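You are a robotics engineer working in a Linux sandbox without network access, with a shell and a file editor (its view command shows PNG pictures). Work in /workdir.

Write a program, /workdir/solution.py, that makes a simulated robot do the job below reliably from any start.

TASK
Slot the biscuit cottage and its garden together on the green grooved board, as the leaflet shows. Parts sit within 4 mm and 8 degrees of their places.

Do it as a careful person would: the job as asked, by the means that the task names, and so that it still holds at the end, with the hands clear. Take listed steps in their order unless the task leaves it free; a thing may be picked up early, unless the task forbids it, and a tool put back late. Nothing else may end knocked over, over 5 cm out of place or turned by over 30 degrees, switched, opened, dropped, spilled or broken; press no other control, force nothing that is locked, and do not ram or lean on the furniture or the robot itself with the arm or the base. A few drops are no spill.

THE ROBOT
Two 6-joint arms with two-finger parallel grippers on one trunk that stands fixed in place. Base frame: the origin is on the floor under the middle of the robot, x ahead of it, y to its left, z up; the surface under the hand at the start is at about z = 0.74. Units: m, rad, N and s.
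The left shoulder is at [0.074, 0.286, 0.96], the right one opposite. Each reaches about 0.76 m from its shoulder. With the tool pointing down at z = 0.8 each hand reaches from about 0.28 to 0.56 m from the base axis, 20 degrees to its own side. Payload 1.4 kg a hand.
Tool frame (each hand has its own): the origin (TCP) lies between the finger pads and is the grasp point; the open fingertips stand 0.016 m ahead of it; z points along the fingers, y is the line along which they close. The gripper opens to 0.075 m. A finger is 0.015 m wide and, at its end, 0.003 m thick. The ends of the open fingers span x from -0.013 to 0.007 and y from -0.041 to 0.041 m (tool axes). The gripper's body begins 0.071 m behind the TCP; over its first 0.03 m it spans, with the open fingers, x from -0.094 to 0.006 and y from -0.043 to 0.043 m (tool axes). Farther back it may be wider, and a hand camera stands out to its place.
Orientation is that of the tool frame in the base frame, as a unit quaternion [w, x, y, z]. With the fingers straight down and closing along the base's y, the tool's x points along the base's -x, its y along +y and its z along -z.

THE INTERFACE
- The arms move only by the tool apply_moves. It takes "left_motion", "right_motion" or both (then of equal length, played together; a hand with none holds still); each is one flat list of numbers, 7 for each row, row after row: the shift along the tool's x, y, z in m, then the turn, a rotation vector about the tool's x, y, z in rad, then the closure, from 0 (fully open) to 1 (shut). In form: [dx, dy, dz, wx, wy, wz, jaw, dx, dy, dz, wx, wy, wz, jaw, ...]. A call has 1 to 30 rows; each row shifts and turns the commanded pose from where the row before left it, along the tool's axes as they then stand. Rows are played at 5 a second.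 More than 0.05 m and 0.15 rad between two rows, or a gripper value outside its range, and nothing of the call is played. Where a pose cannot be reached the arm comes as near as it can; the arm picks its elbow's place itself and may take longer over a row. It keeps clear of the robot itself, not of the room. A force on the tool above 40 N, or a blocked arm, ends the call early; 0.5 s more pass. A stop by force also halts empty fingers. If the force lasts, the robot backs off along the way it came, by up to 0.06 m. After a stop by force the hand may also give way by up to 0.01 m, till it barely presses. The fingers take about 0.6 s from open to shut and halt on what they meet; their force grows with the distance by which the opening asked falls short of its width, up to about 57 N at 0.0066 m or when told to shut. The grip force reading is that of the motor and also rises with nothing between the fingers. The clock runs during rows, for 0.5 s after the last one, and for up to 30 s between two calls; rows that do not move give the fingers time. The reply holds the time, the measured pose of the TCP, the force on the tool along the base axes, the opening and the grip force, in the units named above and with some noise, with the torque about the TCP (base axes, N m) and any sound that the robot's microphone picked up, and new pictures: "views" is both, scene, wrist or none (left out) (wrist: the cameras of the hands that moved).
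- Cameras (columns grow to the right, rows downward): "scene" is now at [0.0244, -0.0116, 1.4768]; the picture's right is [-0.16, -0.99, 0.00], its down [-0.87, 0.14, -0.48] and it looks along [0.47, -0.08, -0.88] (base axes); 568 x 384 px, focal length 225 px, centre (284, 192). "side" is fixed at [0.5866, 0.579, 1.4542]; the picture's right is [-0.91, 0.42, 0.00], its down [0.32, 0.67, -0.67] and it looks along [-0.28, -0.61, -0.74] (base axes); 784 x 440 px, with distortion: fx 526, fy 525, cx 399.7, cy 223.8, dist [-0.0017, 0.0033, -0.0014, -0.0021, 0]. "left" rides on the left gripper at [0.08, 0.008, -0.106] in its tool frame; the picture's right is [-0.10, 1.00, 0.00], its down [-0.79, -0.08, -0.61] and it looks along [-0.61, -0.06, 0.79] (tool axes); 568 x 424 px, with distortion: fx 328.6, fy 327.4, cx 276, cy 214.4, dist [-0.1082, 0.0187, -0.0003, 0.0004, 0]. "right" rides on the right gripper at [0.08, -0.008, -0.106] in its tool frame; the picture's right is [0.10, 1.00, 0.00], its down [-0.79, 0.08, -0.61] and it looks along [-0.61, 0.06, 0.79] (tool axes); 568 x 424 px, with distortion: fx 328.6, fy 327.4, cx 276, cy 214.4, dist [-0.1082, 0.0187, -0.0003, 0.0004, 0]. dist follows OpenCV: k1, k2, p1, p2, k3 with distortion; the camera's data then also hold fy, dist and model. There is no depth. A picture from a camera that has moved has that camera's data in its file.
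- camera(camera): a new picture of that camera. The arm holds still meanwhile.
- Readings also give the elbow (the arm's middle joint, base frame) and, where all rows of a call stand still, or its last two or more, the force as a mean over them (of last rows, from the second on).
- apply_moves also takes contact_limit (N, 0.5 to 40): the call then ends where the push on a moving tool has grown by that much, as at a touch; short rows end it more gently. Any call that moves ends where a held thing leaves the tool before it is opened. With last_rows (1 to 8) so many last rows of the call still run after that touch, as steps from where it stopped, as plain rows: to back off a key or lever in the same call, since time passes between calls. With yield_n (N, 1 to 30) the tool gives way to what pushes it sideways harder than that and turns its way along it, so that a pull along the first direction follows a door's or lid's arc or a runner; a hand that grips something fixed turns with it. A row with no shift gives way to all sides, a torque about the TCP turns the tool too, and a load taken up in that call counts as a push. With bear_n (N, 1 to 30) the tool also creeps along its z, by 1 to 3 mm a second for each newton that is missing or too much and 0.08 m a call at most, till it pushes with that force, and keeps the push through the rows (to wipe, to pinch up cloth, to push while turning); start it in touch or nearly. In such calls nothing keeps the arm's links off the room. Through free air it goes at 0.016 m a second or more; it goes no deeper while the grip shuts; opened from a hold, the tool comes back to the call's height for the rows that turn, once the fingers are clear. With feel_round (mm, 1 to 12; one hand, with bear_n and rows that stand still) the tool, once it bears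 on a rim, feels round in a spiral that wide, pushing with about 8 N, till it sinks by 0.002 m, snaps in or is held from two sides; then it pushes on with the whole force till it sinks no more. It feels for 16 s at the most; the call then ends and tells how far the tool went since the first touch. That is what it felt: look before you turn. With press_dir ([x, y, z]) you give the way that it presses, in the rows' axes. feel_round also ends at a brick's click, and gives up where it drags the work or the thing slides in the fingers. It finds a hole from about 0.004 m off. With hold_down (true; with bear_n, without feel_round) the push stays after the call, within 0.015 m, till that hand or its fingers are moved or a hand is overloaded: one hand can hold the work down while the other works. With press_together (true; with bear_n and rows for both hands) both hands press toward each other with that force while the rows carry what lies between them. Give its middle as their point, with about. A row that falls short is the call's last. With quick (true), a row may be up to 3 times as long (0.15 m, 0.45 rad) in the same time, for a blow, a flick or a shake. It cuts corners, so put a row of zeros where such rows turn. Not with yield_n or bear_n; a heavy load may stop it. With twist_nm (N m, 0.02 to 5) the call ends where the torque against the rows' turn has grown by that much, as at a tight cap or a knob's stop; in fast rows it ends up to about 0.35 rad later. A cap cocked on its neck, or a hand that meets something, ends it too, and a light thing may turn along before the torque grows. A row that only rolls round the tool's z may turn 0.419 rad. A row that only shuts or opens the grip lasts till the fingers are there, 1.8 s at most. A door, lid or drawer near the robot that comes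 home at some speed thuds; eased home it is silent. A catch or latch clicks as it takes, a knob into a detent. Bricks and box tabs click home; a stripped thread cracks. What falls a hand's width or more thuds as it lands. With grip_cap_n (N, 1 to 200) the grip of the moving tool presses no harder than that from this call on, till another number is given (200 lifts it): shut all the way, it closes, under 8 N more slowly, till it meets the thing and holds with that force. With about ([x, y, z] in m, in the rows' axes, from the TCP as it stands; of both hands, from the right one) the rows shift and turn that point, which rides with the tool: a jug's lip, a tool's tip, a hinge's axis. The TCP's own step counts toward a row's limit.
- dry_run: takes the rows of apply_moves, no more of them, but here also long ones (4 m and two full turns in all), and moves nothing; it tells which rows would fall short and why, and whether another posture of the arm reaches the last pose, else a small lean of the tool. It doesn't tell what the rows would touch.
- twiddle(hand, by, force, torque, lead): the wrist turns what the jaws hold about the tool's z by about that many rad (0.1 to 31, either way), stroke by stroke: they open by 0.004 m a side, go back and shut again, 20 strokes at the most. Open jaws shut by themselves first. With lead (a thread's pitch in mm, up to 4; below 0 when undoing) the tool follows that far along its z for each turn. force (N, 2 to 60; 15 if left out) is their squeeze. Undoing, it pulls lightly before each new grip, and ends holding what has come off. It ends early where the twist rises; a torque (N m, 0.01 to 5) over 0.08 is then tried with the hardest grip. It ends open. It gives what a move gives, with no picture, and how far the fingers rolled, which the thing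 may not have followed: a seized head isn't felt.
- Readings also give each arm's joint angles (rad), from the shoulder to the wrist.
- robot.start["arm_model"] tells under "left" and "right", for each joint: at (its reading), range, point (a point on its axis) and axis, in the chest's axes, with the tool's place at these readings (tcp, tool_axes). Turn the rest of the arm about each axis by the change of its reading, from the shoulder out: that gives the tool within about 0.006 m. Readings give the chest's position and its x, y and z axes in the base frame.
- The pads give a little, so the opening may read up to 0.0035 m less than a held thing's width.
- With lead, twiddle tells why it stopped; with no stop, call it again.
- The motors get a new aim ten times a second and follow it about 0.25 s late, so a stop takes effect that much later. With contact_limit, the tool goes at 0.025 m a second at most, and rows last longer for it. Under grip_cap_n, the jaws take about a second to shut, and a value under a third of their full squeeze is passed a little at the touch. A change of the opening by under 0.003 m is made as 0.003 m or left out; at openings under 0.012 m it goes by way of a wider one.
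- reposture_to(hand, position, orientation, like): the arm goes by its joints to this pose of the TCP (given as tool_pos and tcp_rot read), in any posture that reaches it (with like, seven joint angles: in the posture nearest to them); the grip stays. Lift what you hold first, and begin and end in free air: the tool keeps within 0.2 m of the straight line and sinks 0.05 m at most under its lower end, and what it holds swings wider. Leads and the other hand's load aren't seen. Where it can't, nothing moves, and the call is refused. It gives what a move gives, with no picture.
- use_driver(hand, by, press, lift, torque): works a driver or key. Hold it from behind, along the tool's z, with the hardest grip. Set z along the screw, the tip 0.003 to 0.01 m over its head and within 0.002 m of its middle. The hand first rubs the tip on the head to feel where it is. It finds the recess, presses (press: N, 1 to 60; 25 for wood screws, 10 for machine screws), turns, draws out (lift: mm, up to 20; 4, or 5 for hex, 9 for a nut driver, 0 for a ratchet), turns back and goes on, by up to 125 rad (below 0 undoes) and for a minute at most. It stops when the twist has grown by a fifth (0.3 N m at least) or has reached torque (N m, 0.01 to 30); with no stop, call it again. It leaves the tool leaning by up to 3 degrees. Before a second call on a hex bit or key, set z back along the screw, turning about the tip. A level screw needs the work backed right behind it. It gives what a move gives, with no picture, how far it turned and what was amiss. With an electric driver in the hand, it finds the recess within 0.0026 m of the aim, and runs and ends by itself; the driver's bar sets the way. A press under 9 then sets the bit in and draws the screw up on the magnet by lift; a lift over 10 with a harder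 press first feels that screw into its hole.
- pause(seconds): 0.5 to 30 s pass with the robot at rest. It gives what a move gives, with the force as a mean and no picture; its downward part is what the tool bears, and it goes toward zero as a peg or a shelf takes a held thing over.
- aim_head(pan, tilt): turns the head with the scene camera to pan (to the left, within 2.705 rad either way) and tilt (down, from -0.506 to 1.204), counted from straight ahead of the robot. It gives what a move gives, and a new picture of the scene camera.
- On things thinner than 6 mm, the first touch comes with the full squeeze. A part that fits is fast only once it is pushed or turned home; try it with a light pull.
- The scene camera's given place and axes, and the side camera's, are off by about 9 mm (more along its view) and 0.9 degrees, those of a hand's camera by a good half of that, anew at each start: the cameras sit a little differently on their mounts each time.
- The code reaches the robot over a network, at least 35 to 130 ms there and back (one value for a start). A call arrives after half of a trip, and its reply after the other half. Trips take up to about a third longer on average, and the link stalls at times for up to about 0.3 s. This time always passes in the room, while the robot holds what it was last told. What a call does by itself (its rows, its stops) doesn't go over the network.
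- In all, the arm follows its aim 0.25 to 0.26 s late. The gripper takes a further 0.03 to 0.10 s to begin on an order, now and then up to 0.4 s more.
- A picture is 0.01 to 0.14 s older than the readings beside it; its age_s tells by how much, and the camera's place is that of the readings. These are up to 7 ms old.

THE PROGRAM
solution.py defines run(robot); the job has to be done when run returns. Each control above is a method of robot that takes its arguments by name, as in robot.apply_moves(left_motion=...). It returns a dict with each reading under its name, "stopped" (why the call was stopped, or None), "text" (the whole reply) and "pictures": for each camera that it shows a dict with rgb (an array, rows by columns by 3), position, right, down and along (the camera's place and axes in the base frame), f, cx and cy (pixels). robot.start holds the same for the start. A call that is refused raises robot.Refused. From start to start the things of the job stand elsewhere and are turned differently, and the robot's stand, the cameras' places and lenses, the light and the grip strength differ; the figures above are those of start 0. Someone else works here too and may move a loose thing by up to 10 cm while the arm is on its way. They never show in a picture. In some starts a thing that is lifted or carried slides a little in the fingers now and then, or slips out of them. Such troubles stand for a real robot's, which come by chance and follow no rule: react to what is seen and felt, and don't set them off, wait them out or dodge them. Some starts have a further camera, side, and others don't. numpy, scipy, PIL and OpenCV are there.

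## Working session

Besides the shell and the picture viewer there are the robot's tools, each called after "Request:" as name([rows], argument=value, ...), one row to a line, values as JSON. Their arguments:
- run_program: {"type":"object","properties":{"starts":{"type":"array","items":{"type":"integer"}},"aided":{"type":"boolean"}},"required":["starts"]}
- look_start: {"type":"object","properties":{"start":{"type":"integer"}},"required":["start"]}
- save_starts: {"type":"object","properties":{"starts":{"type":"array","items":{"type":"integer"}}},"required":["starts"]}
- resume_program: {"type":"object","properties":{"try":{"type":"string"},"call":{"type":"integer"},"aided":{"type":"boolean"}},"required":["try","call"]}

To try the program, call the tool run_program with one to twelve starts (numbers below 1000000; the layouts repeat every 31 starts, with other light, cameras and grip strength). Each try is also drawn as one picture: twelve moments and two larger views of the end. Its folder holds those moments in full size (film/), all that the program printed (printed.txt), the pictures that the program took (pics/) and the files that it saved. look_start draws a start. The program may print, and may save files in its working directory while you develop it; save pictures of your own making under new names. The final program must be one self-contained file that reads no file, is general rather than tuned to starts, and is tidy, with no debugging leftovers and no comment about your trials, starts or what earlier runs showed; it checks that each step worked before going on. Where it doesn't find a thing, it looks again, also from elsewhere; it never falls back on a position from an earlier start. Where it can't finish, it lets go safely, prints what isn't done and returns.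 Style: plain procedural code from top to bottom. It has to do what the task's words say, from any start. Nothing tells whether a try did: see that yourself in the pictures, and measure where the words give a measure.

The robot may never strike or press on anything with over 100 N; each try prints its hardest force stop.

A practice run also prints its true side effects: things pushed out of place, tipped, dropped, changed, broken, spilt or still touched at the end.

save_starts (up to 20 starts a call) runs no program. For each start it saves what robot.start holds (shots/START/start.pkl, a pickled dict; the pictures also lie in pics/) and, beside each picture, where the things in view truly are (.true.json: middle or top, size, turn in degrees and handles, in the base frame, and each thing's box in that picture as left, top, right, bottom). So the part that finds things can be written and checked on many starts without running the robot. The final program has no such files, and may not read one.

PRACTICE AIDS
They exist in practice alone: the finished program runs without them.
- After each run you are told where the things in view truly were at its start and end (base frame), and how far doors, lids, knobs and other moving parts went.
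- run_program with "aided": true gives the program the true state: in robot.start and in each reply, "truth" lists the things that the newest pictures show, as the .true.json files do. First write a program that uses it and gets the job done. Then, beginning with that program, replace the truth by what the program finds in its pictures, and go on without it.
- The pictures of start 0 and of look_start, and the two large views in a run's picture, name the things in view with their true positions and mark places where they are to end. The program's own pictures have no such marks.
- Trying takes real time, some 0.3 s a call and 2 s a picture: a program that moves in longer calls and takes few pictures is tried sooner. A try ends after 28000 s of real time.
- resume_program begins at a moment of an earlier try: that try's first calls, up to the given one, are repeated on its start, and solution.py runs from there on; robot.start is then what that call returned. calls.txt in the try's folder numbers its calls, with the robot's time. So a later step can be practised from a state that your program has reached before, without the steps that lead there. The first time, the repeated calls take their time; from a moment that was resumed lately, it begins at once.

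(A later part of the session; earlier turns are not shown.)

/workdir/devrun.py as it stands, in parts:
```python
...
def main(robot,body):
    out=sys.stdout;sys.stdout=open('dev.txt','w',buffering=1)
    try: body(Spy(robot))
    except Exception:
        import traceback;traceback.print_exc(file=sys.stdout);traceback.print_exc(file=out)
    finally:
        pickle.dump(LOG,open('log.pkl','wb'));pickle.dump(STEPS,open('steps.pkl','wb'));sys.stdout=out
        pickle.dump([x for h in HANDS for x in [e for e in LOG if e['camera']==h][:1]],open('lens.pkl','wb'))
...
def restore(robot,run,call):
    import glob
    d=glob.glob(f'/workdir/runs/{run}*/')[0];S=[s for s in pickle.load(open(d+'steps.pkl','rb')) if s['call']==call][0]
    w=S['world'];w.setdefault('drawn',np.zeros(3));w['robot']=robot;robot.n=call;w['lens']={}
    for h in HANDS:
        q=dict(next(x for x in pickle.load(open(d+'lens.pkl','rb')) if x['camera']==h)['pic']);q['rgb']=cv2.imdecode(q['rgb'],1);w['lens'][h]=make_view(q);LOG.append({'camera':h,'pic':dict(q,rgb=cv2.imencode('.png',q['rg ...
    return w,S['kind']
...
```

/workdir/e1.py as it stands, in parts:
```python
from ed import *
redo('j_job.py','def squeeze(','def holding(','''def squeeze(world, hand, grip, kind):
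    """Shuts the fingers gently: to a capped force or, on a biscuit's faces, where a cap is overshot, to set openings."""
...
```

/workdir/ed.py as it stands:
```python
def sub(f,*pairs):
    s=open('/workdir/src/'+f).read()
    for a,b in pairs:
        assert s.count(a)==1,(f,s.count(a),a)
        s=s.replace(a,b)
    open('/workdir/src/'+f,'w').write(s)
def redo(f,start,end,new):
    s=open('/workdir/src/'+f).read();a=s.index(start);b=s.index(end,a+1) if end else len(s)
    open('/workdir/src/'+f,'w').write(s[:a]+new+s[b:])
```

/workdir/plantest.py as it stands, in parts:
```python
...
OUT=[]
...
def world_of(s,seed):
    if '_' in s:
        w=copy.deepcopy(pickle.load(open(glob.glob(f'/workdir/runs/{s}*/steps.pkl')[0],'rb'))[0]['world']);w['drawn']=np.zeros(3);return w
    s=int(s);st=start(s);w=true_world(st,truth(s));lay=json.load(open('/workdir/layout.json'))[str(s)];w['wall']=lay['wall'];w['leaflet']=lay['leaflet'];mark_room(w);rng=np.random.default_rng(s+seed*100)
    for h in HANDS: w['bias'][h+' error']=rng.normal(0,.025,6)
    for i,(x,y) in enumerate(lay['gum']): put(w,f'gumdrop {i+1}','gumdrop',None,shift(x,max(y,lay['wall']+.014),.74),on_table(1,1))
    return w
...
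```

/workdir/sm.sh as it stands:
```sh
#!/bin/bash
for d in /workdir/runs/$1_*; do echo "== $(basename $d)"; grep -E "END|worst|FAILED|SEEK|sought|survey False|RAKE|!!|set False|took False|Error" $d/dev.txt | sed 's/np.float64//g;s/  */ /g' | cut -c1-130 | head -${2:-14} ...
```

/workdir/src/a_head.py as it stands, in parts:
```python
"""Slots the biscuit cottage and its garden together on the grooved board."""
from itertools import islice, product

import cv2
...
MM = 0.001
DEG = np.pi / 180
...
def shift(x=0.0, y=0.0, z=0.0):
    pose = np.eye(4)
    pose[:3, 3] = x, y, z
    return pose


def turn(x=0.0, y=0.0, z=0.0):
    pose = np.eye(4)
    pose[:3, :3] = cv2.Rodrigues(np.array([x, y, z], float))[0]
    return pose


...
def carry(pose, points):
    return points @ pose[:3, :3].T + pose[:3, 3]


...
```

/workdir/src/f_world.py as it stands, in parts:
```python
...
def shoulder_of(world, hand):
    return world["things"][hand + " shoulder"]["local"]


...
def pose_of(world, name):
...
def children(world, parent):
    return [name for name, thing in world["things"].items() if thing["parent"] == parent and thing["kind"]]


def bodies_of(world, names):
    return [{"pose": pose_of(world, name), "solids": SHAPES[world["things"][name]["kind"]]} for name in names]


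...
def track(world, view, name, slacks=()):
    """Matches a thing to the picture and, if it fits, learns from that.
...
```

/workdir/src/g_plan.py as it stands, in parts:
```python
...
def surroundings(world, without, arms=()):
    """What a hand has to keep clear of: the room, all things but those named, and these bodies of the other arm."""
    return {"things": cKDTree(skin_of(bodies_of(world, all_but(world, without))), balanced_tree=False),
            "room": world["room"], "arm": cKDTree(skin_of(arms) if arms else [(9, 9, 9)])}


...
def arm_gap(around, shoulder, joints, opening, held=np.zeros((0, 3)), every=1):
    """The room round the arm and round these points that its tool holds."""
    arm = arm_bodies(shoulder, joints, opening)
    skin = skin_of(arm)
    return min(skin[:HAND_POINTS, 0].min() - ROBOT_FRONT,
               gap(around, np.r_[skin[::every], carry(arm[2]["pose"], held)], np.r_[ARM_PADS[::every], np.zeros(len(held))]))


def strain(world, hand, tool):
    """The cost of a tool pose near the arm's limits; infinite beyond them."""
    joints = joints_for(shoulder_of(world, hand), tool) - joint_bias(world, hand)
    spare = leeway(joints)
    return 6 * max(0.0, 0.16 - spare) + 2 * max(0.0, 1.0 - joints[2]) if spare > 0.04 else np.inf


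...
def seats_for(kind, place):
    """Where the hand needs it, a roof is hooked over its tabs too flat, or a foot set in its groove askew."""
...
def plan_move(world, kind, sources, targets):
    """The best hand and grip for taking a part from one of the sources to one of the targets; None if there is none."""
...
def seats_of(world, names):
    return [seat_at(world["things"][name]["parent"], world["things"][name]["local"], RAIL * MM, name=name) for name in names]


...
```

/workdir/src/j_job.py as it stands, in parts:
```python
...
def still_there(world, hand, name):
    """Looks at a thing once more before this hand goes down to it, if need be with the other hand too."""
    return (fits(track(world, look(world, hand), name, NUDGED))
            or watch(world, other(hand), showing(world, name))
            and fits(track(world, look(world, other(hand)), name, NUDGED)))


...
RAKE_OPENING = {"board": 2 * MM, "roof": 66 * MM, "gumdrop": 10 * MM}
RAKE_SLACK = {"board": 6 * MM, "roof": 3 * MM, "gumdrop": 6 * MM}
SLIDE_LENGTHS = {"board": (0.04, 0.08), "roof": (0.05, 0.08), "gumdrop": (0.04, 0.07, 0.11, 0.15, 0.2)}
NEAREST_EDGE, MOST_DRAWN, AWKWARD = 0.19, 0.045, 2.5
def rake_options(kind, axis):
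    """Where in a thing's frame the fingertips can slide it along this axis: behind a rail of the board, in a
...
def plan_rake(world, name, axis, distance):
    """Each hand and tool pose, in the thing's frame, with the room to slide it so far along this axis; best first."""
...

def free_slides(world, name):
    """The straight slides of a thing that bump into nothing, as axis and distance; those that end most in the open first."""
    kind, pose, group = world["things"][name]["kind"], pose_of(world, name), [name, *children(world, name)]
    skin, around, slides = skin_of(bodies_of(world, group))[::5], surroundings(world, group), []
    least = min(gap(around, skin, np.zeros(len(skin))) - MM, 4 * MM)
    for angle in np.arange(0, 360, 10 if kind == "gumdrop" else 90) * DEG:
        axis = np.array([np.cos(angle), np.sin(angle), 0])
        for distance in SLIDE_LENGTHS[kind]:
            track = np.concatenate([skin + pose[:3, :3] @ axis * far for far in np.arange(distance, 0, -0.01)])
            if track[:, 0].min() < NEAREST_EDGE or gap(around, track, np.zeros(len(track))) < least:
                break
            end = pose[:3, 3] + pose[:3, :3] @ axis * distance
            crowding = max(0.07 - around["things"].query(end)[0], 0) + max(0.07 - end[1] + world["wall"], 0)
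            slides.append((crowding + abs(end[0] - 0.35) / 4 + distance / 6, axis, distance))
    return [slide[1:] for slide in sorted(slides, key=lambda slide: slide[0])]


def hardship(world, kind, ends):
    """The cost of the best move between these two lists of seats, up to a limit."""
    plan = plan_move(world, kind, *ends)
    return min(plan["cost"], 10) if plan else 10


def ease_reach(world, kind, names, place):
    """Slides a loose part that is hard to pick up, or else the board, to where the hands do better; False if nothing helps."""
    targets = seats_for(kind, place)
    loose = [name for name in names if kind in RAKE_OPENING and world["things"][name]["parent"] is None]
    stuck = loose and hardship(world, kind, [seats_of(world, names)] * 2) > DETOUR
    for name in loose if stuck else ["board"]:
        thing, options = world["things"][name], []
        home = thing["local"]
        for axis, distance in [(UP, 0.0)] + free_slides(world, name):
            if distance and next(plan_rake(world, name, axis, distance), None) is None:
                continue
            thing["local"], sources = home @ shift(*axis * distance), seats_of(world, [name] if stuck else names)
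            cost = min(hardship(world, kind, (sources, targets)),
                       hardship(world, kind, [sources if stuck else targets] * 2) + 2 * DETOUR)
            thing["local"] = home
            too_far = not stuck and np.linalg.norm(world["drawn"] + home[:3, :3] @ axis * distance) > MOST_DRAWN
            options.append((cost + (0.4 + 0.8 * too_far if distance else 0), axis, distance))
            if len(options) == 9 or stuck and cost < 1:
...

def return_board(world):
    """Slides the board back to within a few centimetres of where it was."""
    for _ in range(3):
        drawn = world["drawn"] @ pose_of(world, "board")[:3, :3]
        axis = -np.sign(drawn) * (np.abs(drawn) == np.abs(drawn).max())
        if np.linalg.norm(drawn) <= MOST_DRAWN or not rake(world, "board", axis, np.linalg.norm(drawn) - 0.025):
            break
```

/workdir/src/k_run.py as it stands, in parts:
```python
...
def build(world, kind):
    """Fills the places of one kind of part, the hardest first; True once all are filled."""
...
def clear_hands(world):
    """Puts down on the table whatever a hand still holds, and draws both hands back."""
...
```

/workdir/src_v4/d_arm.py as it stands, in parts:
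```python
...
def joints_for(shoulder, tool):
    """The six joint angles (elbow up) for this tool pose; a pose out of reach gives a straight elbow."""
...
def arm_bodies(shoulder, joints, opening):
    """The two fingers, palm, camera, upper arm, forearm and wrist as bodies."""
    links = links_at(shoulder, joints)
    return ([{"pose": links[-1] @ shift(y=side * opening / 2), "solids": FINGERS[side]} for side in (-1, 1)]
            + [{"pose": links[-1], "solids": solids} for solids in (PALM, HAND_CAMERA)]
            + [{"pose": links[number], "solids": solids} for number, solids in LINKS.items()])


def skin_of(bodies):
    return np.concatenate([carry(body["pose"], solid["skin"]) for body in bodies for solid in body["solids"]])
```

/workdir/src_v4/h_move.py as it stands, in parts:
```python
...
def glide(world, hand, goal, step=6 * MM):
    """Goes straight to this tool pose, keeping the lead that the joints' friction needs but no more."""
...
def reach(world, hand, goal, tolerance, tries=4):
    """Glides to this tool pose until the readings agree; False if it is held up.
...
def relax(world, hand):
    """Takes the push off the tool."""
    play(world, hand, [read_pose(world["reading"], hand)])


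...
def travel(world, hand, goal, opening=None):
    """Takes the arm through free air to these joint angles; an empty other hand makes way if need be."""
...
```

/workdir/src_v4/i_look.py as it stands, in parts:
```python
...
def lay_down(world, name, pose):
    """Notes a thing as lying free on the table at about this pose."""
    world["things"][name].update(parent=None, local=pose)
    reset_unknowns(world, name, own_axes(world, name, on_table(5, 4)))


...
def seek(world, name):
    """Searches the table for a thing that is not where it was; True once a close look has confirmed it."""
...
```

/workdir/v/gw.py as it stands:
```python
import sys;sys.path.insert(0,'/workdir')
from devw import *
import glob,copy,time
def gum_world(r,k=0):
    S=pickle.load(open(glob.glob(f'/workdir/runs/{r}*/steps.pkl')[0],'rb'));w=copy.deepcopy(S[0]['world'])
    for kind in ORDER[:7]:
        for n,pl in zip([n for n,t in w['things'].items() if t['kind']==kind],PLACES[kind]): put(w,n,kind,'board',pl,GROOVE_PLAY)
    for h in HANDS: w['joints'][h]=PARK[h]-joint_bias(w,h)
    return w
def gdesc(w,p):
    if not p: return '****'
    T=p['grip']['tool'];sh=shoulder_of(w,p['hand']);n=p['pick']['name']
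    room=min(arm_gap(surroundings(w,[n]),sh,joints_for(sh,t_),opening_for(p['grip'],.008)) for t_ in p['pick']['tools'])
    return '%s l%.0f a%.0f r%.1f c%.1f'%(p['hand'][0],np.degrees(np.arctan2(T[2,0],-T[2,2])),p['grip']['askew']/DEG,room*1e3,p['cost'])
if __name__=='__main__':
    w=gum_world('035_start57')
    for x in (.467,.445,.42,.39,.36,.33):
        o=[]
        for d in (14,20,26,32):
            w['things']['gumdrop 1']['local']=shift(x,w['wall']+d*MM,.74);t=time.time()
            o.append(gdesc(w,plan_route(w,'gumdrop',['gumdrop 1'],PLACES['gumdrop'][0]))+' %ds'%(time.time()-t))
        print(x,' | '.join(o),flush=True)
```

```bash
cd /workdir; python - <<'E'
from ed import *
sub('j_job.py',('''            if track[:, 0].min() < NEAREST_EDGE or gap''','''            if track[:, 0].min() < min(NEAREST_EDGE, skin[:, 0].min()) or gap'''))
E
cat > v/gr.py <<'E'
import sys;sys.path.insert(0,'/workdir');sys.path.insert(0,'/workdir/v')
from gw import *
for r,n in (('035_start57','gumdrop 1'),('035_start60','gumdrop 2'),('035_start53','gumdrop 1')):
    w=gum_world(r);t=time.time();S=free_slides(w,n);P=pose_of(w,n)
    print(r,len(S),time.time()-t,[(round(np.degrees(np.arctan2(*(P[:3,:3]@a)[1::-1]))),d) for a,d in S[:14]])
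    for a,d in S[:3]:
        t=time.time();O=list(rake_options('gumdrop',a));best=[]
        wi,wo=surroundings(w,[]),surroundings(w,[n]);sh=shoulder_of(w,'right')
        for tool,c in O:
            s=max(strain(w,'right',P@st@tool) for st in (shift(z=.03),np.eye(4),shift(*a*d)))
            if s<np.inf:
                g=[arm_gap(ar,sh,joints_for(sh,P@st@tool),.01)*1e3 for st,ar in ((shift(z=.03),wi),(np.eye(4),wi),(np.eye(4),wo),(shift(*a*d/2),wo),(shift(*a*d),wo))]
                best.append((min(g),np.round(g,1).tolist(),round(c+s,2),(P@tool)[:3,2].round(2).tolist()))
        print('  ',len(O),len(best),sorted(best)[-2:],round(time.time()-t,1))
E
export OMP_NUM_THREADS=1; python v/gr.py | sed 's/np.float64//g'
```

```text
035_start57 17 0.015123128890991211 [(177, 0.15), (177, 0.2), (177, 0.11), (177, 0.07), (167, 0.07), (177, 0.04), (167, 0.04), (157, 0.04), (147, 0.04), (27, 0.04), (17, 0.04), (7, 0.04), (7, 0.2), (17, 0.07)]
   418 166 [((0.10409935413451324), [2.9, 2.9, 2.9, 0.1, 4.0], (0.3), [0.13, -0.51, -0.85]), ((2.4997051299899264), [2.5, 2.5, 2.5, 3.1, 9.9], (0.4), [0.27, -0.51, -0.81])] 2.3
   418 139 [((0.0), [0.0, 0.0, 0.0, 0.0, 0.6], (0.12), [-0.02, -0.34, -0.94]), ((0.0), [0.0, 0.0, 0.0, 0.0, 1.8], (0.15), [0.15, -0.35, -0.93])] 2.0
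   418 183 [((0.0), [0.0, 0.0, 0.0, 0.0, 0.0], (1.86), [0.59, 0.74, -0.32]), ((0.18475523577243455), [2.5, 2.5, 2.5, 0.2, 0.9], (0.4), [0.27, -0.51, -0.81])] 2.7
035_start60 133 0.03817248344421387 [(-180, 0.04), (170, 0.04), (-170, 0.04), (160, 0.04), (-160, 0.04), (150, 0.04), (-150, 0.04), (140, 0.04), (-140, 0.04), (130, 0.04), (-130, 0.04), (130, 0.07), (-130, 0.07), (140, 0.07)]
   418 0 [] 0.1
   418 3 [((-3.407677458085948), [2.2, -1.9, -1.9, -3.3, -3.4], (2.44), [0.87, 0.02, -0.49]), ((-0.014143996783192326), [27.3, -0.0, 12.0, 12.0, 12.0], (3.01), [0.77, 0.21, -0.6])] 0.2
   418 2 [((-3.0112915246214635), [1.7, -2.3, -2.3, -3.0, -3.0], (2.71), [0.87, -0.02, -0.49]), ((-0.014143533049508494), [0.0, -0.0, 0.0, 0.0, 2.1], (3.03), [0.77, -0.21, -0.6])] 0.1
035_start53 28 0.0174105167388916 [(26, 0.04), (-24, 0.04), (16, 0.04), (156, 0.07), (-14, 0.04), (6, 0.04), (-4, 0.04), (166, 0.07), (176, 0.07), (-14, 0.07), (6, 0.07), (-4, 0.07), (156, 0.04), (-174, 0.07)]
   418 197 [((0.0), [0.0, 0.0, 0.0, 0.0, 4.4], (1.18), [0.72, -0.21, -0.66]), ((0.0), [0.0, 0.0, 0.0, 4.8, 0.4], (0.3), [0.35, -0.38, -0.85])] 2.1
   418 231 [((0.0), [0.0, 0.0, 0.0, 0.0, 0.0], (1.86), [0.82, 0.47, -0.32]), ((0.0), [0.0, 0.0, 0.0, 0.0, 0.0], (1.92), [0.21, 0.74, -0.63])] 3.0
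   418 198 [((0.0), [0.0, 0.0, 0.0, 0.1, 5.5], (0.12), [0.09, -0.33, -0.94]), ((0.0), [0.0, 0.0, 0.0, 5.1, 2.1], (0.3), [0.28, -0.44, -0.85])] 2.2
```

```bash
cd /workdir; cat > v/gr2.py <<'E'
import sys;sys.path.insert(0,'/workdir');sys.path.insert(0,'/workdir/v')
from gw import *
def why(w,around,hand,T,op):
    sh=shoulder_of(w,hand);j=joints_for(sh,T);sk=skin_of(arm_bodies(sh,j,op))
    d=around['things'].query(sk)[0]-ARM_PADS;i=d.argmin();o=['things %.1f at %s'%(d[i]*1e3,(carry(inv(T),sk[i])*1e3).round())]
    for k,b in enumerate(around['room']):
        d=np.linalg.norm(sk-np.clip(sk,*b),axis=1);i=d.argmin()
        if d[i]<.008: o.append('box%d %.1f at %s'%(k,d[i]*1e3,(carry(inv(T),sk[i])*1e3).round()))
    return ' '.join(o)
if __name__=='__main__':
    w=gum_world('035_start57');n='gumdrop 1';P=pose_of(w,n);a,d=free_slides(w,n)[0];wo=surroundings(w,[n])
    for tool,c in rake_options('gumdrop',a):
        T=P@tool
        if T[0,0]<-.9 and -.7<T[1,2]<-.2 and -.2<T[0,2]<.4 and strain(w,'right',T)<9:
            print(T[:3,2].round(2),((T[:3,3]-P[:3,3])*1e3).round(),why(w,wo,'right',T,.01),'||',why(w,wo,'right',P@shift(*a*.075)@tool,.01))
E
export OMP_NUM_THREADS=1; python v/gr2.py | sed 's/np.float64//g;s/  */ /g'
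```

```text
[-0.18 -0.33 -0.93] [27. 0. 22.] things 24.0 at [-28. 19. -27.] box3 0.0 at [-96. -33. -53.] || things 8.5 at [ -2. 28. -45.] box3 0.0 at [-90. -45. -76.]
[-0.17 -0.49 -0.85] [27. -0. 22.] things 18.1 at [-32. 23. -37.] box3 1.2 at [-7. -8. 15.] || things 1.2 at [ -2. 28. -45.] box3 4.9 at [-7. -8. 15.]
[-0.16 -0.64 -0.75] [27. 2. 22.] things 9.6 at [-32. 23. -37.] box3 2.4 at [-7. -8. 15.] || things -2.7 at [ -2. 23. -37.] box3 6.1 at [-7. -8. 15.]
[-0.02 -0.34 -0.94] [24. 0. 21.] things 26.2 at [ 6. 14. -15.] box3 0.0 at [-96. -33. -53.] || things 8.3 at [-14. 29. -46.] box3 0.0 at [-90. -45. -76.]
[-0.02 -0.5 -0.87] [24. 1. 21.] things 21.0 at [-15. 19. -27.] box3 2.4 at [-7. -8. 15.] || things -1.2 at [-14. 29. -46.] box3 6.1 at [-7. -8. 15.]
[-0.03 -0.64 -0.77] [24. 2. 21.] things 13.1 at [-22. 23. -37.] box3 2.2 at [-7. -8. 15.] || things -2.7 at [-14. 42. -62.] box3 5.9 at [-7. -8. 15.]
[ 0.15 -0.35 -0.93] [22. 1. 22.] things 25.5 at [ 6. 14. -15.] box3 0.0 at [-90. -45. -76.] || things 9.8 at [-14. 29. -46.] box3 0.0 at [-96. -45. -62.]
[ 0.13 -0.51 -0.85] [22. 1. 22.] things 21.9 at [ 6. 14. -15.] box3 2.9 at [-7. -8. 15.] || things 0.1 at [-14. 29. -46.] box3 6.6 at [-7. -8. 15.]
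[ 0.1 -0.65 -0.75] [22. 1. 21.] things 16.6 at [ 6. 45. -62.] box3 1.0 at [-7. -8. 15.] || things -3.2 at [-18. 28. -45.] box3 4.7 at [-7. -8. 15.]
[ 0.3 -0.36 -0.88] [20. 1. 22.] things 24.6 at [ 87. 19. -99.] box3 0.0 at [-90. -45. -76.] || things 10.1 at [ 6. 33. -53.] box3 0.0 at [-96. -45. -62.]
[ 0.27 -0.51 -0.81] [20. 1. 22.] things 14.9 at [ 87. 19. -99.] box3 2.5 at [-7. -8. 15.] || things 3.1 at [-18. 28. -45.] box3 6.2 at [-7. -8. 15.]
[ 0.23 -0.65 -0.72] [20. 1. 22.] things 3.5 at [ 98. 19. -104.] box3 1.1 at [-7. -8. 15.] || things -2.4 at [-14. 42. -62.] box3 4.8 at [-7. -8. 15.]
```

```bash
cd /workdir; python - <<'E'
from ed import *
redo('j_job.py','def rake_options','def plan_rake','''def rake_options(kind, axis):
    """Where in a thing's frame the fingertips can slide it along this axis: behind a rail of the board, in a
    roof's two holes, or low down behind a gumdrop. Each option is a tool pose and its cost."""
    fingers = skin_of([{"pose": shift(y=side * RAKE_OPENING[kind] / 2), "solids": FINGERS[side]} for side in (-1, 1)])
    across, ball = np.cross(UP, axis), kind == "gumdrop"
    for lean, tilt, heading in product(np.arange(-50, 51, 10) if ball else np.arange(-30, 31, 15),
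                                       np.arange(-70, 71, 5) if ball else [0], (0, 90, 180, 270)):
        tool = (turn(*across * lean * DEG) @ turn(*axis * tilt * DEG)
                @ turn(z=np.arctan2(axis[1], axis[0]) + heading * DEG) @ DOWN)
        cost, tips = (lean ** 2 + tilt ** 2) * DEG ** 2, carry(tool, fingers)
        floor = tips[:, 2].min()
        tips = tips[tips[:, 2] < floor + {"board": 9, "roof": 1, "gumdrop": 20}[kind] * MM]
        ahead = tips @ axis + ball * np.interp((tips[:, 2] - floor) / MM + 3, *GUMDROP.T[::-1]) * MM
        touch = tips[ahead > ahead.max() - 2 * MM].mean(0)
        front = axis * ahead.max() + across * (touch @ across) + UP * floor
        if kind == "board":
            for rail in SHAPES["board"][1:1 + len(BOARD_GROOVES)]:
                low, high = np.sort(carry(rail["frame"], rail["box"]), 0)
                point = np.clip(-axis, low + 7 * MM * np.abs(across), high - 7 * MM * np.abs(across))
                yield shift(*point + 2.5 * MM * UP - RAKE_SLACK[kind] * axis - front) @ tool, cost + abs(point @ across) / 0.02
        elif kind == "roof" and abs(tool[0, 1]) > 0.99:
            yield shift(*3 * MM * UP - front) @ tool, cost
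        elif ball and touch[2] - floor < 14 * MM and touch @ tool[:3, 2] > 0:
            yield shift(*3 * MM * UP - RAKE_SLACK[kind] * axis - front) @ tool, cost + heading % 180 / 200


''')
E
cat > v/gr.py <<'E'
import sys;sys.path.insert(0,'/workdir');sys.path.insert(0,'/workdir/v')
from gr2 import *
for r,n in (('035_start57','gumdrop 1'),('035_start60','gumdrop 2'),('035_start53','gumdrop 1'),('035_start43','gumdrop 1')):
    w=gum_world(r);S=free_slides(w,n);P=pose_of(w,n);print(r,len(S));k=0;t=time.time()
    for a,d in S:
        o=next(plan_rake(w,n,a,d),None)
        if o:
            T=P@o[1];k+=1;w2=copy.deepcopy(w);w2['things'][n]['local']=P@shift(*a*d)
            room=min(arm_gap(surroundings(w,[n]),shoulder_of(w,o[0]),joints_for(shoulder_of(w,o[0]),P@shift(*a*x)@o[1]),.01) for x in np.arange(0,d,.01))
            print('  ',round(np.degrees(np.arctan2(*(P[:3,:3]@a)[1::-1]))),d,'z',T[:3,2].round(2),'x',T[:3,0].round(2),'room %.1f'%(room*1e3),gdesc(w2,plan_move(w2,'gumdrop',*[seats_of(w2,[n])]*2)),round(time.time()-t),flush=True)
        if k==5: break
E
export OMP_NUM_THREADS=1; timeout 550 python v/gr.py | sed 's/np.float64//g'
```

```text
035_start57 17
035_start60 133
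   110 0.04 z [ 0.79  0.06 -0.6 ] x [-0.32  0.88 -0.34] room 11.0 r l-49 a17 r5.4 c2.9 5
   100 0.04 z [ 0.82  0.05 -0.56] x [-0.17  0.97 -0.17] room 11.0 r l-49 a17 r5.9 c3.1 7
   -100 0.04 z [ 0.74  0.12 -0.66] x [-0.16 -0.93 -0.34] room 6.1 r l-49 a-17 r8.7 c3.0 8
   110 0.07 z [ 0.79  0.06 -0.6 ] x [-0.32  0.88 -0.34] room 10.7 r l-49 a9 r5.6 c1.9 8
   90 0.04 z [ 0.77  0.11 -0.63] x [-0.    0.98  0.17] room 11.0 r l-49 a17 r7.4 c3.2 10
035_start53 28
   176 0.07 z [-0.02 -0.34 -0.94] x [-1.    0.07  0.  ] room 5.8 r l28 a9 r7.5 c0.6 10
   176 0.04 z [-0.02 -0.34 -0.94] x [-1.    0.07  0.  ] room 6.0 r l-49 a17 r2.8 c4.2 22
   -174 0.04 z [ 0.03 -0.26 -0.97] x [-0.99 -0.1   0.  ] room 6.6 r l-49 a17 r1.8 c5.2 28
035_start43 71
```

```bash
cd /workdir; python - <<'E'
from ed import *
redo('j_job.py','def plan_rake','def free_slides','''def above(tool):
    return shift(z=0.014) @ tool @ shift(z=-0.025)


def plan_rake(world, name, axis, distance):
    """Each hand and tool pose, in the thing's frame, with the room to slide it so far along this axis; best first."""
    kind, pose, options = world["things"][name]["kind"], pose_of(world, name), []
    with_it, without_it = surroundings(world, []), surroundings(world, [name, *children(world, name)])
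    stroke = [shift(*axis * far) for far in np.arange(distance + RAKE_SLACK[kind], 0, -0.02)]
    for (tool, cost), hand in product(rake_options(kind, axis), HANDS):
        options.append((cost + max(strain(world, hand, pose @ each) for each in (tool, stroke[0] @ tool, above(tool))), hand, tool))
    for cost, hand, tool in sorted(options, key=lambda option: option[0]):
        shoulder = shoulder_of(world, hand)
        checks = [(above(tool), with_it, 6 * MM), (tool, without_it if kind == "roof" else with_it, 1.5 * MM)]
        if cost < np.inf and all(arm_gap(around, shoulder, joints_for(shoulder, pose @ each), RAKE_OPENING[kind]) > least
                                 for each, around, least in checks + [(step @ tool, without_it, 2 * MM) for step in stroke]):
            yield hand, tool


def rake(world, name, axis, distance):
    """Slides a thing along one of its own axes with the fingertips and looks where it went; False if no hand gets there."""
    kind, planned = world["things"][name]["kind"], pose_of(world, name)
    for hand, tool in islice(plan_rake(world, name, axis, distance), 4):
        if travel(world, hand, joints_for(shoulder_of(world, hand), planned @ above(tool)), RAKE_OPENING[kind]):
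            break
    else:
        return False
    if not still_there(world, hand, name):
        return seek(world, name)
    pose, moved = pose_of(world, name), 0.0
    way = pose[:3, :3] @ axis
    if (np.linalg.norm((pose - planned)[:3, 3]) < 8 * MM and reach(world, hand, pose @ shift(z=0.014) @ tool, 1.5 * MM)
            and reach(world, hand, pose @ tool, 1.2 * MM, 2)):
        for far in np.linspace(0, distance + RAKE_SLACK[kind], int(distance / 0.025) + 3)[1:]:
            if far - moved > 0.05 or not glide(world, hand, shift(*way * far) @ pose @ tool, 4 * MM):
                break
            moved = (pose_of(world, hand) - pose @ tool)[:3, 3] @ way
    relax(world, hand)
    moved = way * max(moved - RAKE_SLACK[kind], 0)
    world["drawn"] += moved * (name == "board")
    lay_down(world, name, shift(*moved) @ pose)
    for clear in (shift(*0.012 * UP - 4 * MM * way) @ pose_of(world, hand), shift(*moved) @ pose @ above(tool)):
        glide(world, hand, clear)
    return still_there(world, hand, name) or seek(world, name)


''')
E
export OMP_NUM_THREADS=1; timeout 550 python v/gr.py | sed 's/np.float64//g'
```

```text
035_start57 17
   177 0.04 z [-0.02 -0.5  -0.87] x [-1.    0.05  0.  ] room 2.3 **** 11
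035_start60 133
   110 0.04 z [ 0.79  0.06 -0.6 ] x [-0.32  0.88 -0.34] room 11.0 r l-49 a17 r5.4 c2.9 5
   100 0.04 z [ 0.82  0.05 -0.56] x [-0.17  0.97 -0.17] room 11.0 r l-49 a17 r5.9 c3.1 7
   -100 0.04 z [ 0.79  0.09 -0.6 ] x [-0.16 -0.93 -0.34] room 3.9 r l-49 a-17 r8.7 c3.0 7
   110 0.07 z [ 0.79  0.06 -0.6 ] x [-0.32  0.88 -0.34] room 10.7 r l-49 a9 r5.6 c1.9 8
   90 0.04 z [ 0.77  0.   -0.64] x [-0.  1.  0.] room 11.0 r l-49 a17 r7.4 c3.2 9
035_start53 28
   176 0.07 z [-0.02 -0.34 -0.94] x [-1.    0.07  0.  ] room 5.8 r l28 a9 r7.5 c0.6 10
   176 0.04 z [-0.02 -0.34 -0.94] x [-1.    0.07  0.  ] room 6.0 r l-49 a17 r2.8 c4.2 23
   -174 0.04 z [ 0.03 -0.26 -0.97] x [-0.99 -0.1   0.  ] room 6.6 r l-49 a17 r1.8 c5.2 28
035_start43 71
   178 0.11 z [ 0.27 -0.51 -0.81] x [-0.94  0.04 -0.34] room 2.3 r l21 a-17 r2.4 c3.9 8
   178 0.15 z [ 0.27 -0.51 -0.81] x [-0.94  0.04 -0.34] room 2.3 r l21 a-17 r4.1 c2.6 13
   178 0.2 z [ 0.27 -0.51 -0.81] x [-0.94  0.04 -0.34] room 2.3 r l21 a-17 r3.8 c2.7 17
   178 0.07 z [ 0.27 -0.51 -0.81] x [-0.94  0.04 -0.34] room 2.3 **** 30
   178 0.04 z [ 0.27 -0.51 -0.81] x [-0.94  0.04 -0.34] room 2.3 r l28 a-17 r1.6 c5.2 37
```

```bash
cd /workdir; python - <<'E'
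from ed import *
sub('j_job.py',('''        axis = np.array([np.cos(angle), np.sin(angle), 0])
''','''        axis = turn(z=angle - np.arctan2(pose[1, 0], pose[0, 0]) * (kind == "gumdrop"))[:3, 0]
'''))
E
export OMP_NUM_THREADS=1; timeout 550 python v/gr.py | sed 's/np.float64//g' | grep -v "^   1[01]0\|^   -100\|^   90"
```

```text
035_start57 24
   180 0.15 z [-0.   -0.42 -0.91] x [-1.  0.  0.] room 3.6 r l35 a17 r5.2 c2.2 6
   180 0.11 z [-0.   -0.42 -0.91] x [-1.  0.  0.] room 3.6 **** 10
   180 0.2 z [-0.   -0.42 -0.91] x [-1.  0.  0.] room 3.6 r l35 a-9 r3.9 c2.0 15
   180 0.07 z [-0.   -0.42 -0.91] x [-1.  0.  0.] room 3.6 **** 19
   180 0.04 z [-0.   -0.42 -0.91] x [-1.  0.  0.] room 3.6 **** 26
035_start60 133
   -90 0.04 z [ 0.82  0.1  -0.56] x [-0.   -0.98 -0.17] room 7.2 r l-49 a-17 r8.7 c3.7 10
035_start53 23
   -180 0.07 z [-0.   -0.26 -0.97] x [-1. -0.  0.] room 7.7 r l-49 a0 r10.4 c0.6 10
   -180 0.04 z [-0.   -0.26 -0.97] x [-1. -0.  0.] room 7.7 r l-49 a17 r4.5 c3.1 23
   -170 0.04 z [ 0.04 -0.25 -0.97] x [-0.98 -0.17  0.  ] room 6.0 r l-0 a-17 r2.0 c4.1 27
035_start43 74
   -180 0.2 z [ 0.31 -0.42 -0.85] x [-0.94  0.   -0.34] room 2.8 **** 9
   -180 0.15 z [ 0.31 -0.42 -0.85] x [-0.94  0.   -0.34] room 2.8 **** 15
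   -180 0.11 z [ 0.31 -0.42 -0.85] x [-0.94  0.   -0.34] room 2.8 **** 24
   -180 0.07 z [ 0.31 -0.42 -0.85] x [-0.94  0.   -0.34] room 2.8 **** 30
   -180 0.04 z [ 0.31 -0.42 -0.85] x [-0.94  0.   -0.34] room 2.8 **** 34
```

```bash
cd /workdir; python - <<'E'
from ed import *
redo('j_job.py','def free_slides','def return_board','''def free_slides(world, name):
    """The straight slides of a thing that bump into nothing and that a hand can do, as axis and distance.

    Those that end most in the open come first."""
    kind, pose, group = world["things"][name]["kind"], pose_of(world, name), [name, *children(world, name)]
    skin, around, slides = skin_of(bodies_of(world, group))[::5], surroundings(world, group), []
    least = min(gap(around, skin, np.zeros(len(skin))) - MM, 4 * MM)
    if kind == "gumdrop":
        axes = [turn(z=angle)[:3, 0] @ pose[:3, :3] for angle in np.arange(0, 360, 5) * DEG]
    else:
        axes = [turn(z=angle)[:3, 0].round() for angle in np.arange(0, 360, 90) * DEG]
    for number, axis in enumerate(axes):
        for distance in SLIDE_LENGTHS[kind]:
            track = np.concatenate([skin + pose[:3, :3] @ axis * far for far in np.arange(distance, 0, -0.01)])
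            if track[:, 0].min() < min(NEAREST_EDGE, skin[:, 0].min()) or gap(around, track, np.zeros(len(track))) < least:
                break
            end = carry(pose, axis * distance)
            crowding = max(0.07 - around["things"].query(end)[0], 0) + 2 * max(0.06 - end[1] + world["wall"], 0)
            slides.append((crowding + abs(end[0] - 0.35) / 4 + distance / 6, number, distance))
    possible = cache(lambda number, distance: any(plan_rake(world, name, axes[number], distance)))
    return ((axes[number], distance) for _, number, distance in sorted(slides)
            if possible(number, 0.0) and possible(number, distance))


def hardship(world, kind, sources, targets):
    """The cost of the best move between these seats, up to a limit."""
    plan = plan_move(world, kind, sources, targets)
    return min(plan["cost"], 10) if plan else 10


def ease_reach(world, kind, names, place):
    """Slides a loose part that is hard to pick up, or else the board, to where the hands do better; False if nothing helps."""
    targets, sources = seats_for(kind, place), seats_of(world, names)
    loose = [name for name in names if kind in RAKE_OPENING and world["things"][name]["parent"] is None]
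    stuck = bool(loose) and hardship(world, kind, sources, sources) > DETOUR
    for name in loose if stuck else ["board"]:
        thing, options = world["things"][name], []
        home = thing["local"]
        for axis, distance in chain([(UP, 0.0)], islice(free_slides(world, name), 8)):
            thing["local"] = home @ shift(*axis * distance)
            sources = seats_of(world, [name] if stuck else names)
            hard_end = sources if stuck else targets
            cost = min(hardship(world, kind, sources, targets), hardship(world, kind, hard_end, hard_end) + 2 * DETOUR)
            thing["local"] = home
            too_far = not stuck and np.linalg.norm(world["drawn"] + home[:3, :3] @ axis * distance) > MOST_DRAWN
            options.append((cost + (0.7 + too_far if distance else 0), axis, distance))
            if stuck and cost < 1:
                break
        for cost, axis, distance in sorted(options[1:], key=lambda option: option[0]):
            if cost < options[0][0] and rake(world, name, axis, distance):
                return True
    return False


''')
sub('a_head.py',("from itertools import islice, product\n","from functools import cache\nfrom itertools import chain, islice, product\n"))
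E
export OMP_NUM_THREADS=1; time timeout 570 python plantest.py 1 035_start57 035_start53 035_start60 035_start43 035_start49 035_start52 035_start42 030_start56 035_start59 0
```

```text
035_start57 0.41 -162 RAKE bo l 40mm@-163 z0|RAKE gu r 200mm@180 z25|guRe+35a-9 2.8>|feRe+00 2.0>|RAKE bo l 80mm@-73 z15|RAKE bo r 64mm@107 z15 195s
035_start53 0.39  -88 RAKE ro l 50mm@13 z15|guRe+21a17 2.9>|RAKE gu r 70mm@175 z20 126s
035_start60 0.49  -88 RAKE gu r 70mm@115 z53 36s
035_start43 0.36 -168 roLe+00 3.3>|guRe+35a-17 5.0> 67s
035_start49 0.51    3 RAKE bo l 80mm@-176 z15|roLe-42t9 2.2|RAKE bo r 80mm@-176 z30 67s
035_start52 0.39  -93 RAKE ro l 80mm@5 z15|RAKE gu r 40mm@165 z41|guRe+14a-9 2.0> 127s
035_start42 0.50  -95 RAKE bo l 40mm@175 z15|guRe+07a-17 2.9> 42s
030_start56 0.43  179 RAKE bo r 80mm@180 z0|roRe-42t5 1.7|guRe+07a-17 2.8>|RAKE bo r 55mm@-0 z15 38s
035_start59 0.34  -94 RAKE ro l 80mm@1 z15 16s
0 0.32   93 RAKE bo l 40mm@93 z0|roLe-28t9 2.1|RAKE ro l 80mm@6 z15 21s
real	6m21.637s
user	12m14.420s
sys	0m0.252s
```

```bash
cd /workdir; cat > v/t1.py <<'E'
import sys;sys.path.insert(0,'/workdir');sys.path.insert(0,'/workdir/v')
from gr2 import *
import plantest,core
if sys.argv[1]=='a':
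    w=plantest.world_of('035_start49',1)
    for kind in ORDER:
        n=len(plantest.OUT);build(w,kind);print(kind,plantest.OUT[n:],w['drawn'].round(3),flush=True)
    P=pose_of(w,'board');a=np.array([1.,0,0])
    for d in (0,.04,.08,.135): print(d,len(list(islice(plan_rake(w,'board',a,d),5))))
    wi=surroundings(w,[])
    for tool,c in sorted(rake_options('board',a),key=lambda o:o[1])[:12]:
        for h in HANDS:
            if strain(w,h,P@tool)<9: print(round(c,2),h,(P@tool)[:3,3].round(3),why(w,wi,h,P@tool,.002))
else:
    w=gum_world('035_start43');n='gumdrop 1';P=pose_of(w,n);t=time.time()
    for a,d in islice(free_slides(w,n),8):
        w2=copy.deepcopy(w);w2['things'][n]['local']=P@shift(*a*d)
        print('  ',round(np.degrees(np.arctan2(*(P[:3,:3]@a)[1::-1]))),d,gdesc(w2,plan_move(w2,'gumdrop',*[seats_of(w2,[n])]*2)),round(time.time()-t),flush=True)
E
export OMP_NUM_THREADS=1; (python v/t1.py a > v/a.txt &  python v/t1.py b > v/b.txt; wait); cat v/a.txt v/b.txt | sed 's/np.float64//g;s/  */ /g'
```

```text
cleft tree ['RAKE bo l 80mm@-176 z15'] [-0.08 -0.005 0. ]
wall [] [-0.08 -0.005 0. ]
pointed tree [] [-0.08 -0.005 0. ]
gable [] [-0.08 -0.005 0. ]
roof ['roLe-42t9 2.2'] [-0.08 -0.005 0. ]
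toadstool [] [-0.08 -0.005 0. ]
frog [] [-0.08 -0.005 0. ]
gumdrop [] [-0.08 -0.005 0. ]
gate [] [-0.08 -0.005 0. ]
fence ['RAKE bo r 80mm@-176 z30'] [-0.16 -0.011 0. ]
0 1
0.04 1
0.08 1
0.135 0
0.0 left [0.244 0.019 0.763] things -6.1 at [ -77. 0. -100.] box1 7.5 at [ 87. -19. -99.]
0.0 right [0.244 0.019 0.763] things -6.1 at [ -77. -0. -100.] box1 7.5 at [ 87. -19. -99.]
0.0 left [0.316 0.024 0.763] things -4.8 at [-38. -2. -62.]
0.0 right [0.316 0.024 0.763] things -4.8 at [-38. -2. -62.]
0.0 right [0.253 0.016 0.763] things -4.2 at [-71. -45. -90.]
0.0 right [0.325 0.021 0.763] things -4.5 at [ -67. 23. -100.]
0.0 left [0.253 0.023 0.763] things -4.7 at [-16. 11. -62.]
0.0 left [0.325 0.028 0.763] things -4.6 at [-19. -45. -74.]
0.07 left [0.246 0.019 0.764] things -4.2 at [-96. 6. -74.] box1 0.0 at [ 76. -19. -104.]
0.07 right [0.246 0.019 0.764] things -4.2 at [-96. 6. -74.] box1 0.0 at [ 76. -19. -104.]
0.07 left [0.317 0.024 0.764] things -5.1 at [ -14. 7. -108.]
0.07 right [0.317 0.024 0.764] things -5.1 at [ -14. 7. -108.]
0.07 right [0.251 0.018 0.763] things -3.8 at [ 6. -45. -62.] box1 7.7 at [ -96. 45. -100.]
0.07 right [0.323 0.023 0.763] things -6.6 at [ -72. -10. -100.]
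 180 0.2 **** 21
 180 0.15 **** 24
 180 0.11 **** 27
 180 0.07 **** 30
 180 0.04 **** 33
```

```bash
cd /workdir; cat > solution.py <<'E'
import sys; sys.path.insert(0,'/workdir')
import devrun,core
from core import *
def body(robot):
    w,kind=devrun.restore(robot,'035_start49',39)
    core.rake(w,'board',np.array([-1.,0,0]),.08)
    core.rake(w,'board',np.array([-1.,0,0]),.04)
    core.clear_hands(w)
def run(robot): devrun.main(robot,body)
E
```

```text
(no output)
```

Request:
resume_program(try="035_start49", call=39)

```text
start 49: the program ran to its end; ended at 157 s after 28 calls; force stops 0; side effects: none; picture: runs/036_start49/film.png
truly, at the start (base frame, m): grooved board middle [0.521, 0.039, 0.747], turned 4.0 degrees; wall biscuit middle [0.589, 0.27, 0.778], turned -92.0 degrees; wall biscuit middle [0.547, 0.272, 0.778], turned -92.0 degrees; gable biscuit middle [0.673, 0.268, 0.807], turned -92.0 degrees; gable biscuit middle [0.631, 0.269, 0.807], turned -92.0 degrees; cleft tree biscuit middle [0.62, -0.353, 0.784], turned -94.0 degrees; pointed tree biscuit middle [0.672, -0.265, 0.793], turned -94.0 degrees; frog biscuit middle [0.627, -0.261, 0.775], turned -94.0 degrees; toadstool biscuit middle [0.575, -0.35, 0.772], turned -94.0 degrees; fence biscuit middle [0.53, -0.346, 0.767], turned -94.0 degrees; fence biscuit middle [0.537, -0.254, 0.767], turned -94.0 degrees; fence biscuit middle [0.485, -0.343, 0.767], turned -94.0 degrees; fence biscuit middle [0.492, -0.251, 0.767], turned -94.0 degrees; gate biscuit middle [0.582, -0.258, 0.771], turned -94.0 degrees; roof biscuit middle [0.46, 0.281, 0.744], turned -81.0 degrees; roof biscuit middle [0.371, 0.241, 0.744], turned -97.0 degrees
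truly, at the end (base frame, m): grooved board middle [0.43, 0.033, 0.747], turned 5.0 degrees; wall biscuit middle [0.589, 0.27, 0.778], turned -92.0 degrees; wall biscuit middle [0.547, 0.272, 0.778], turned -92.0 degrees; gable biscuit middle [0.673, 0.268, 0.807], turned -92.0 degrees; gable biscuit middle [0.631, 0.269, 0.807], turned -92.0 degrees; cleft tree biscuit middle [0.62, -0.353, 0.784], turned -94.0 degrees; pointed tree biscuit middle [0.672, -0.265, 0.793], turned -94.0 degrees; frog biscuit middle [0.627, -0.261, 0.775], turned -94.0 degrees; toadstool biscuit middle [0.575, -0.35, 0.772], turned -94.0 degrees; fence biscuit middle [0.53, -0.346, 0.767], turned -94.0 degrees; fence biscuit middle [0.537, -0.254, 0.767], turned -94.0 degrees; fence biscuit middle [0.485, -0.343, 0.767], turned -94.0 degrees; fence biscuit middle [0.492, -0.251, 0.767], turned -94.0 degrees; gate biscuit middle [0.582, -0.258, 0.771], turned -94.0 degrees; roof biscuit middle [0.46, 0.281, 0.744], turned -81.0 degrees; roof biscuit middle [0.371, 0.241, 0.744], turned -97.0 degrees
```

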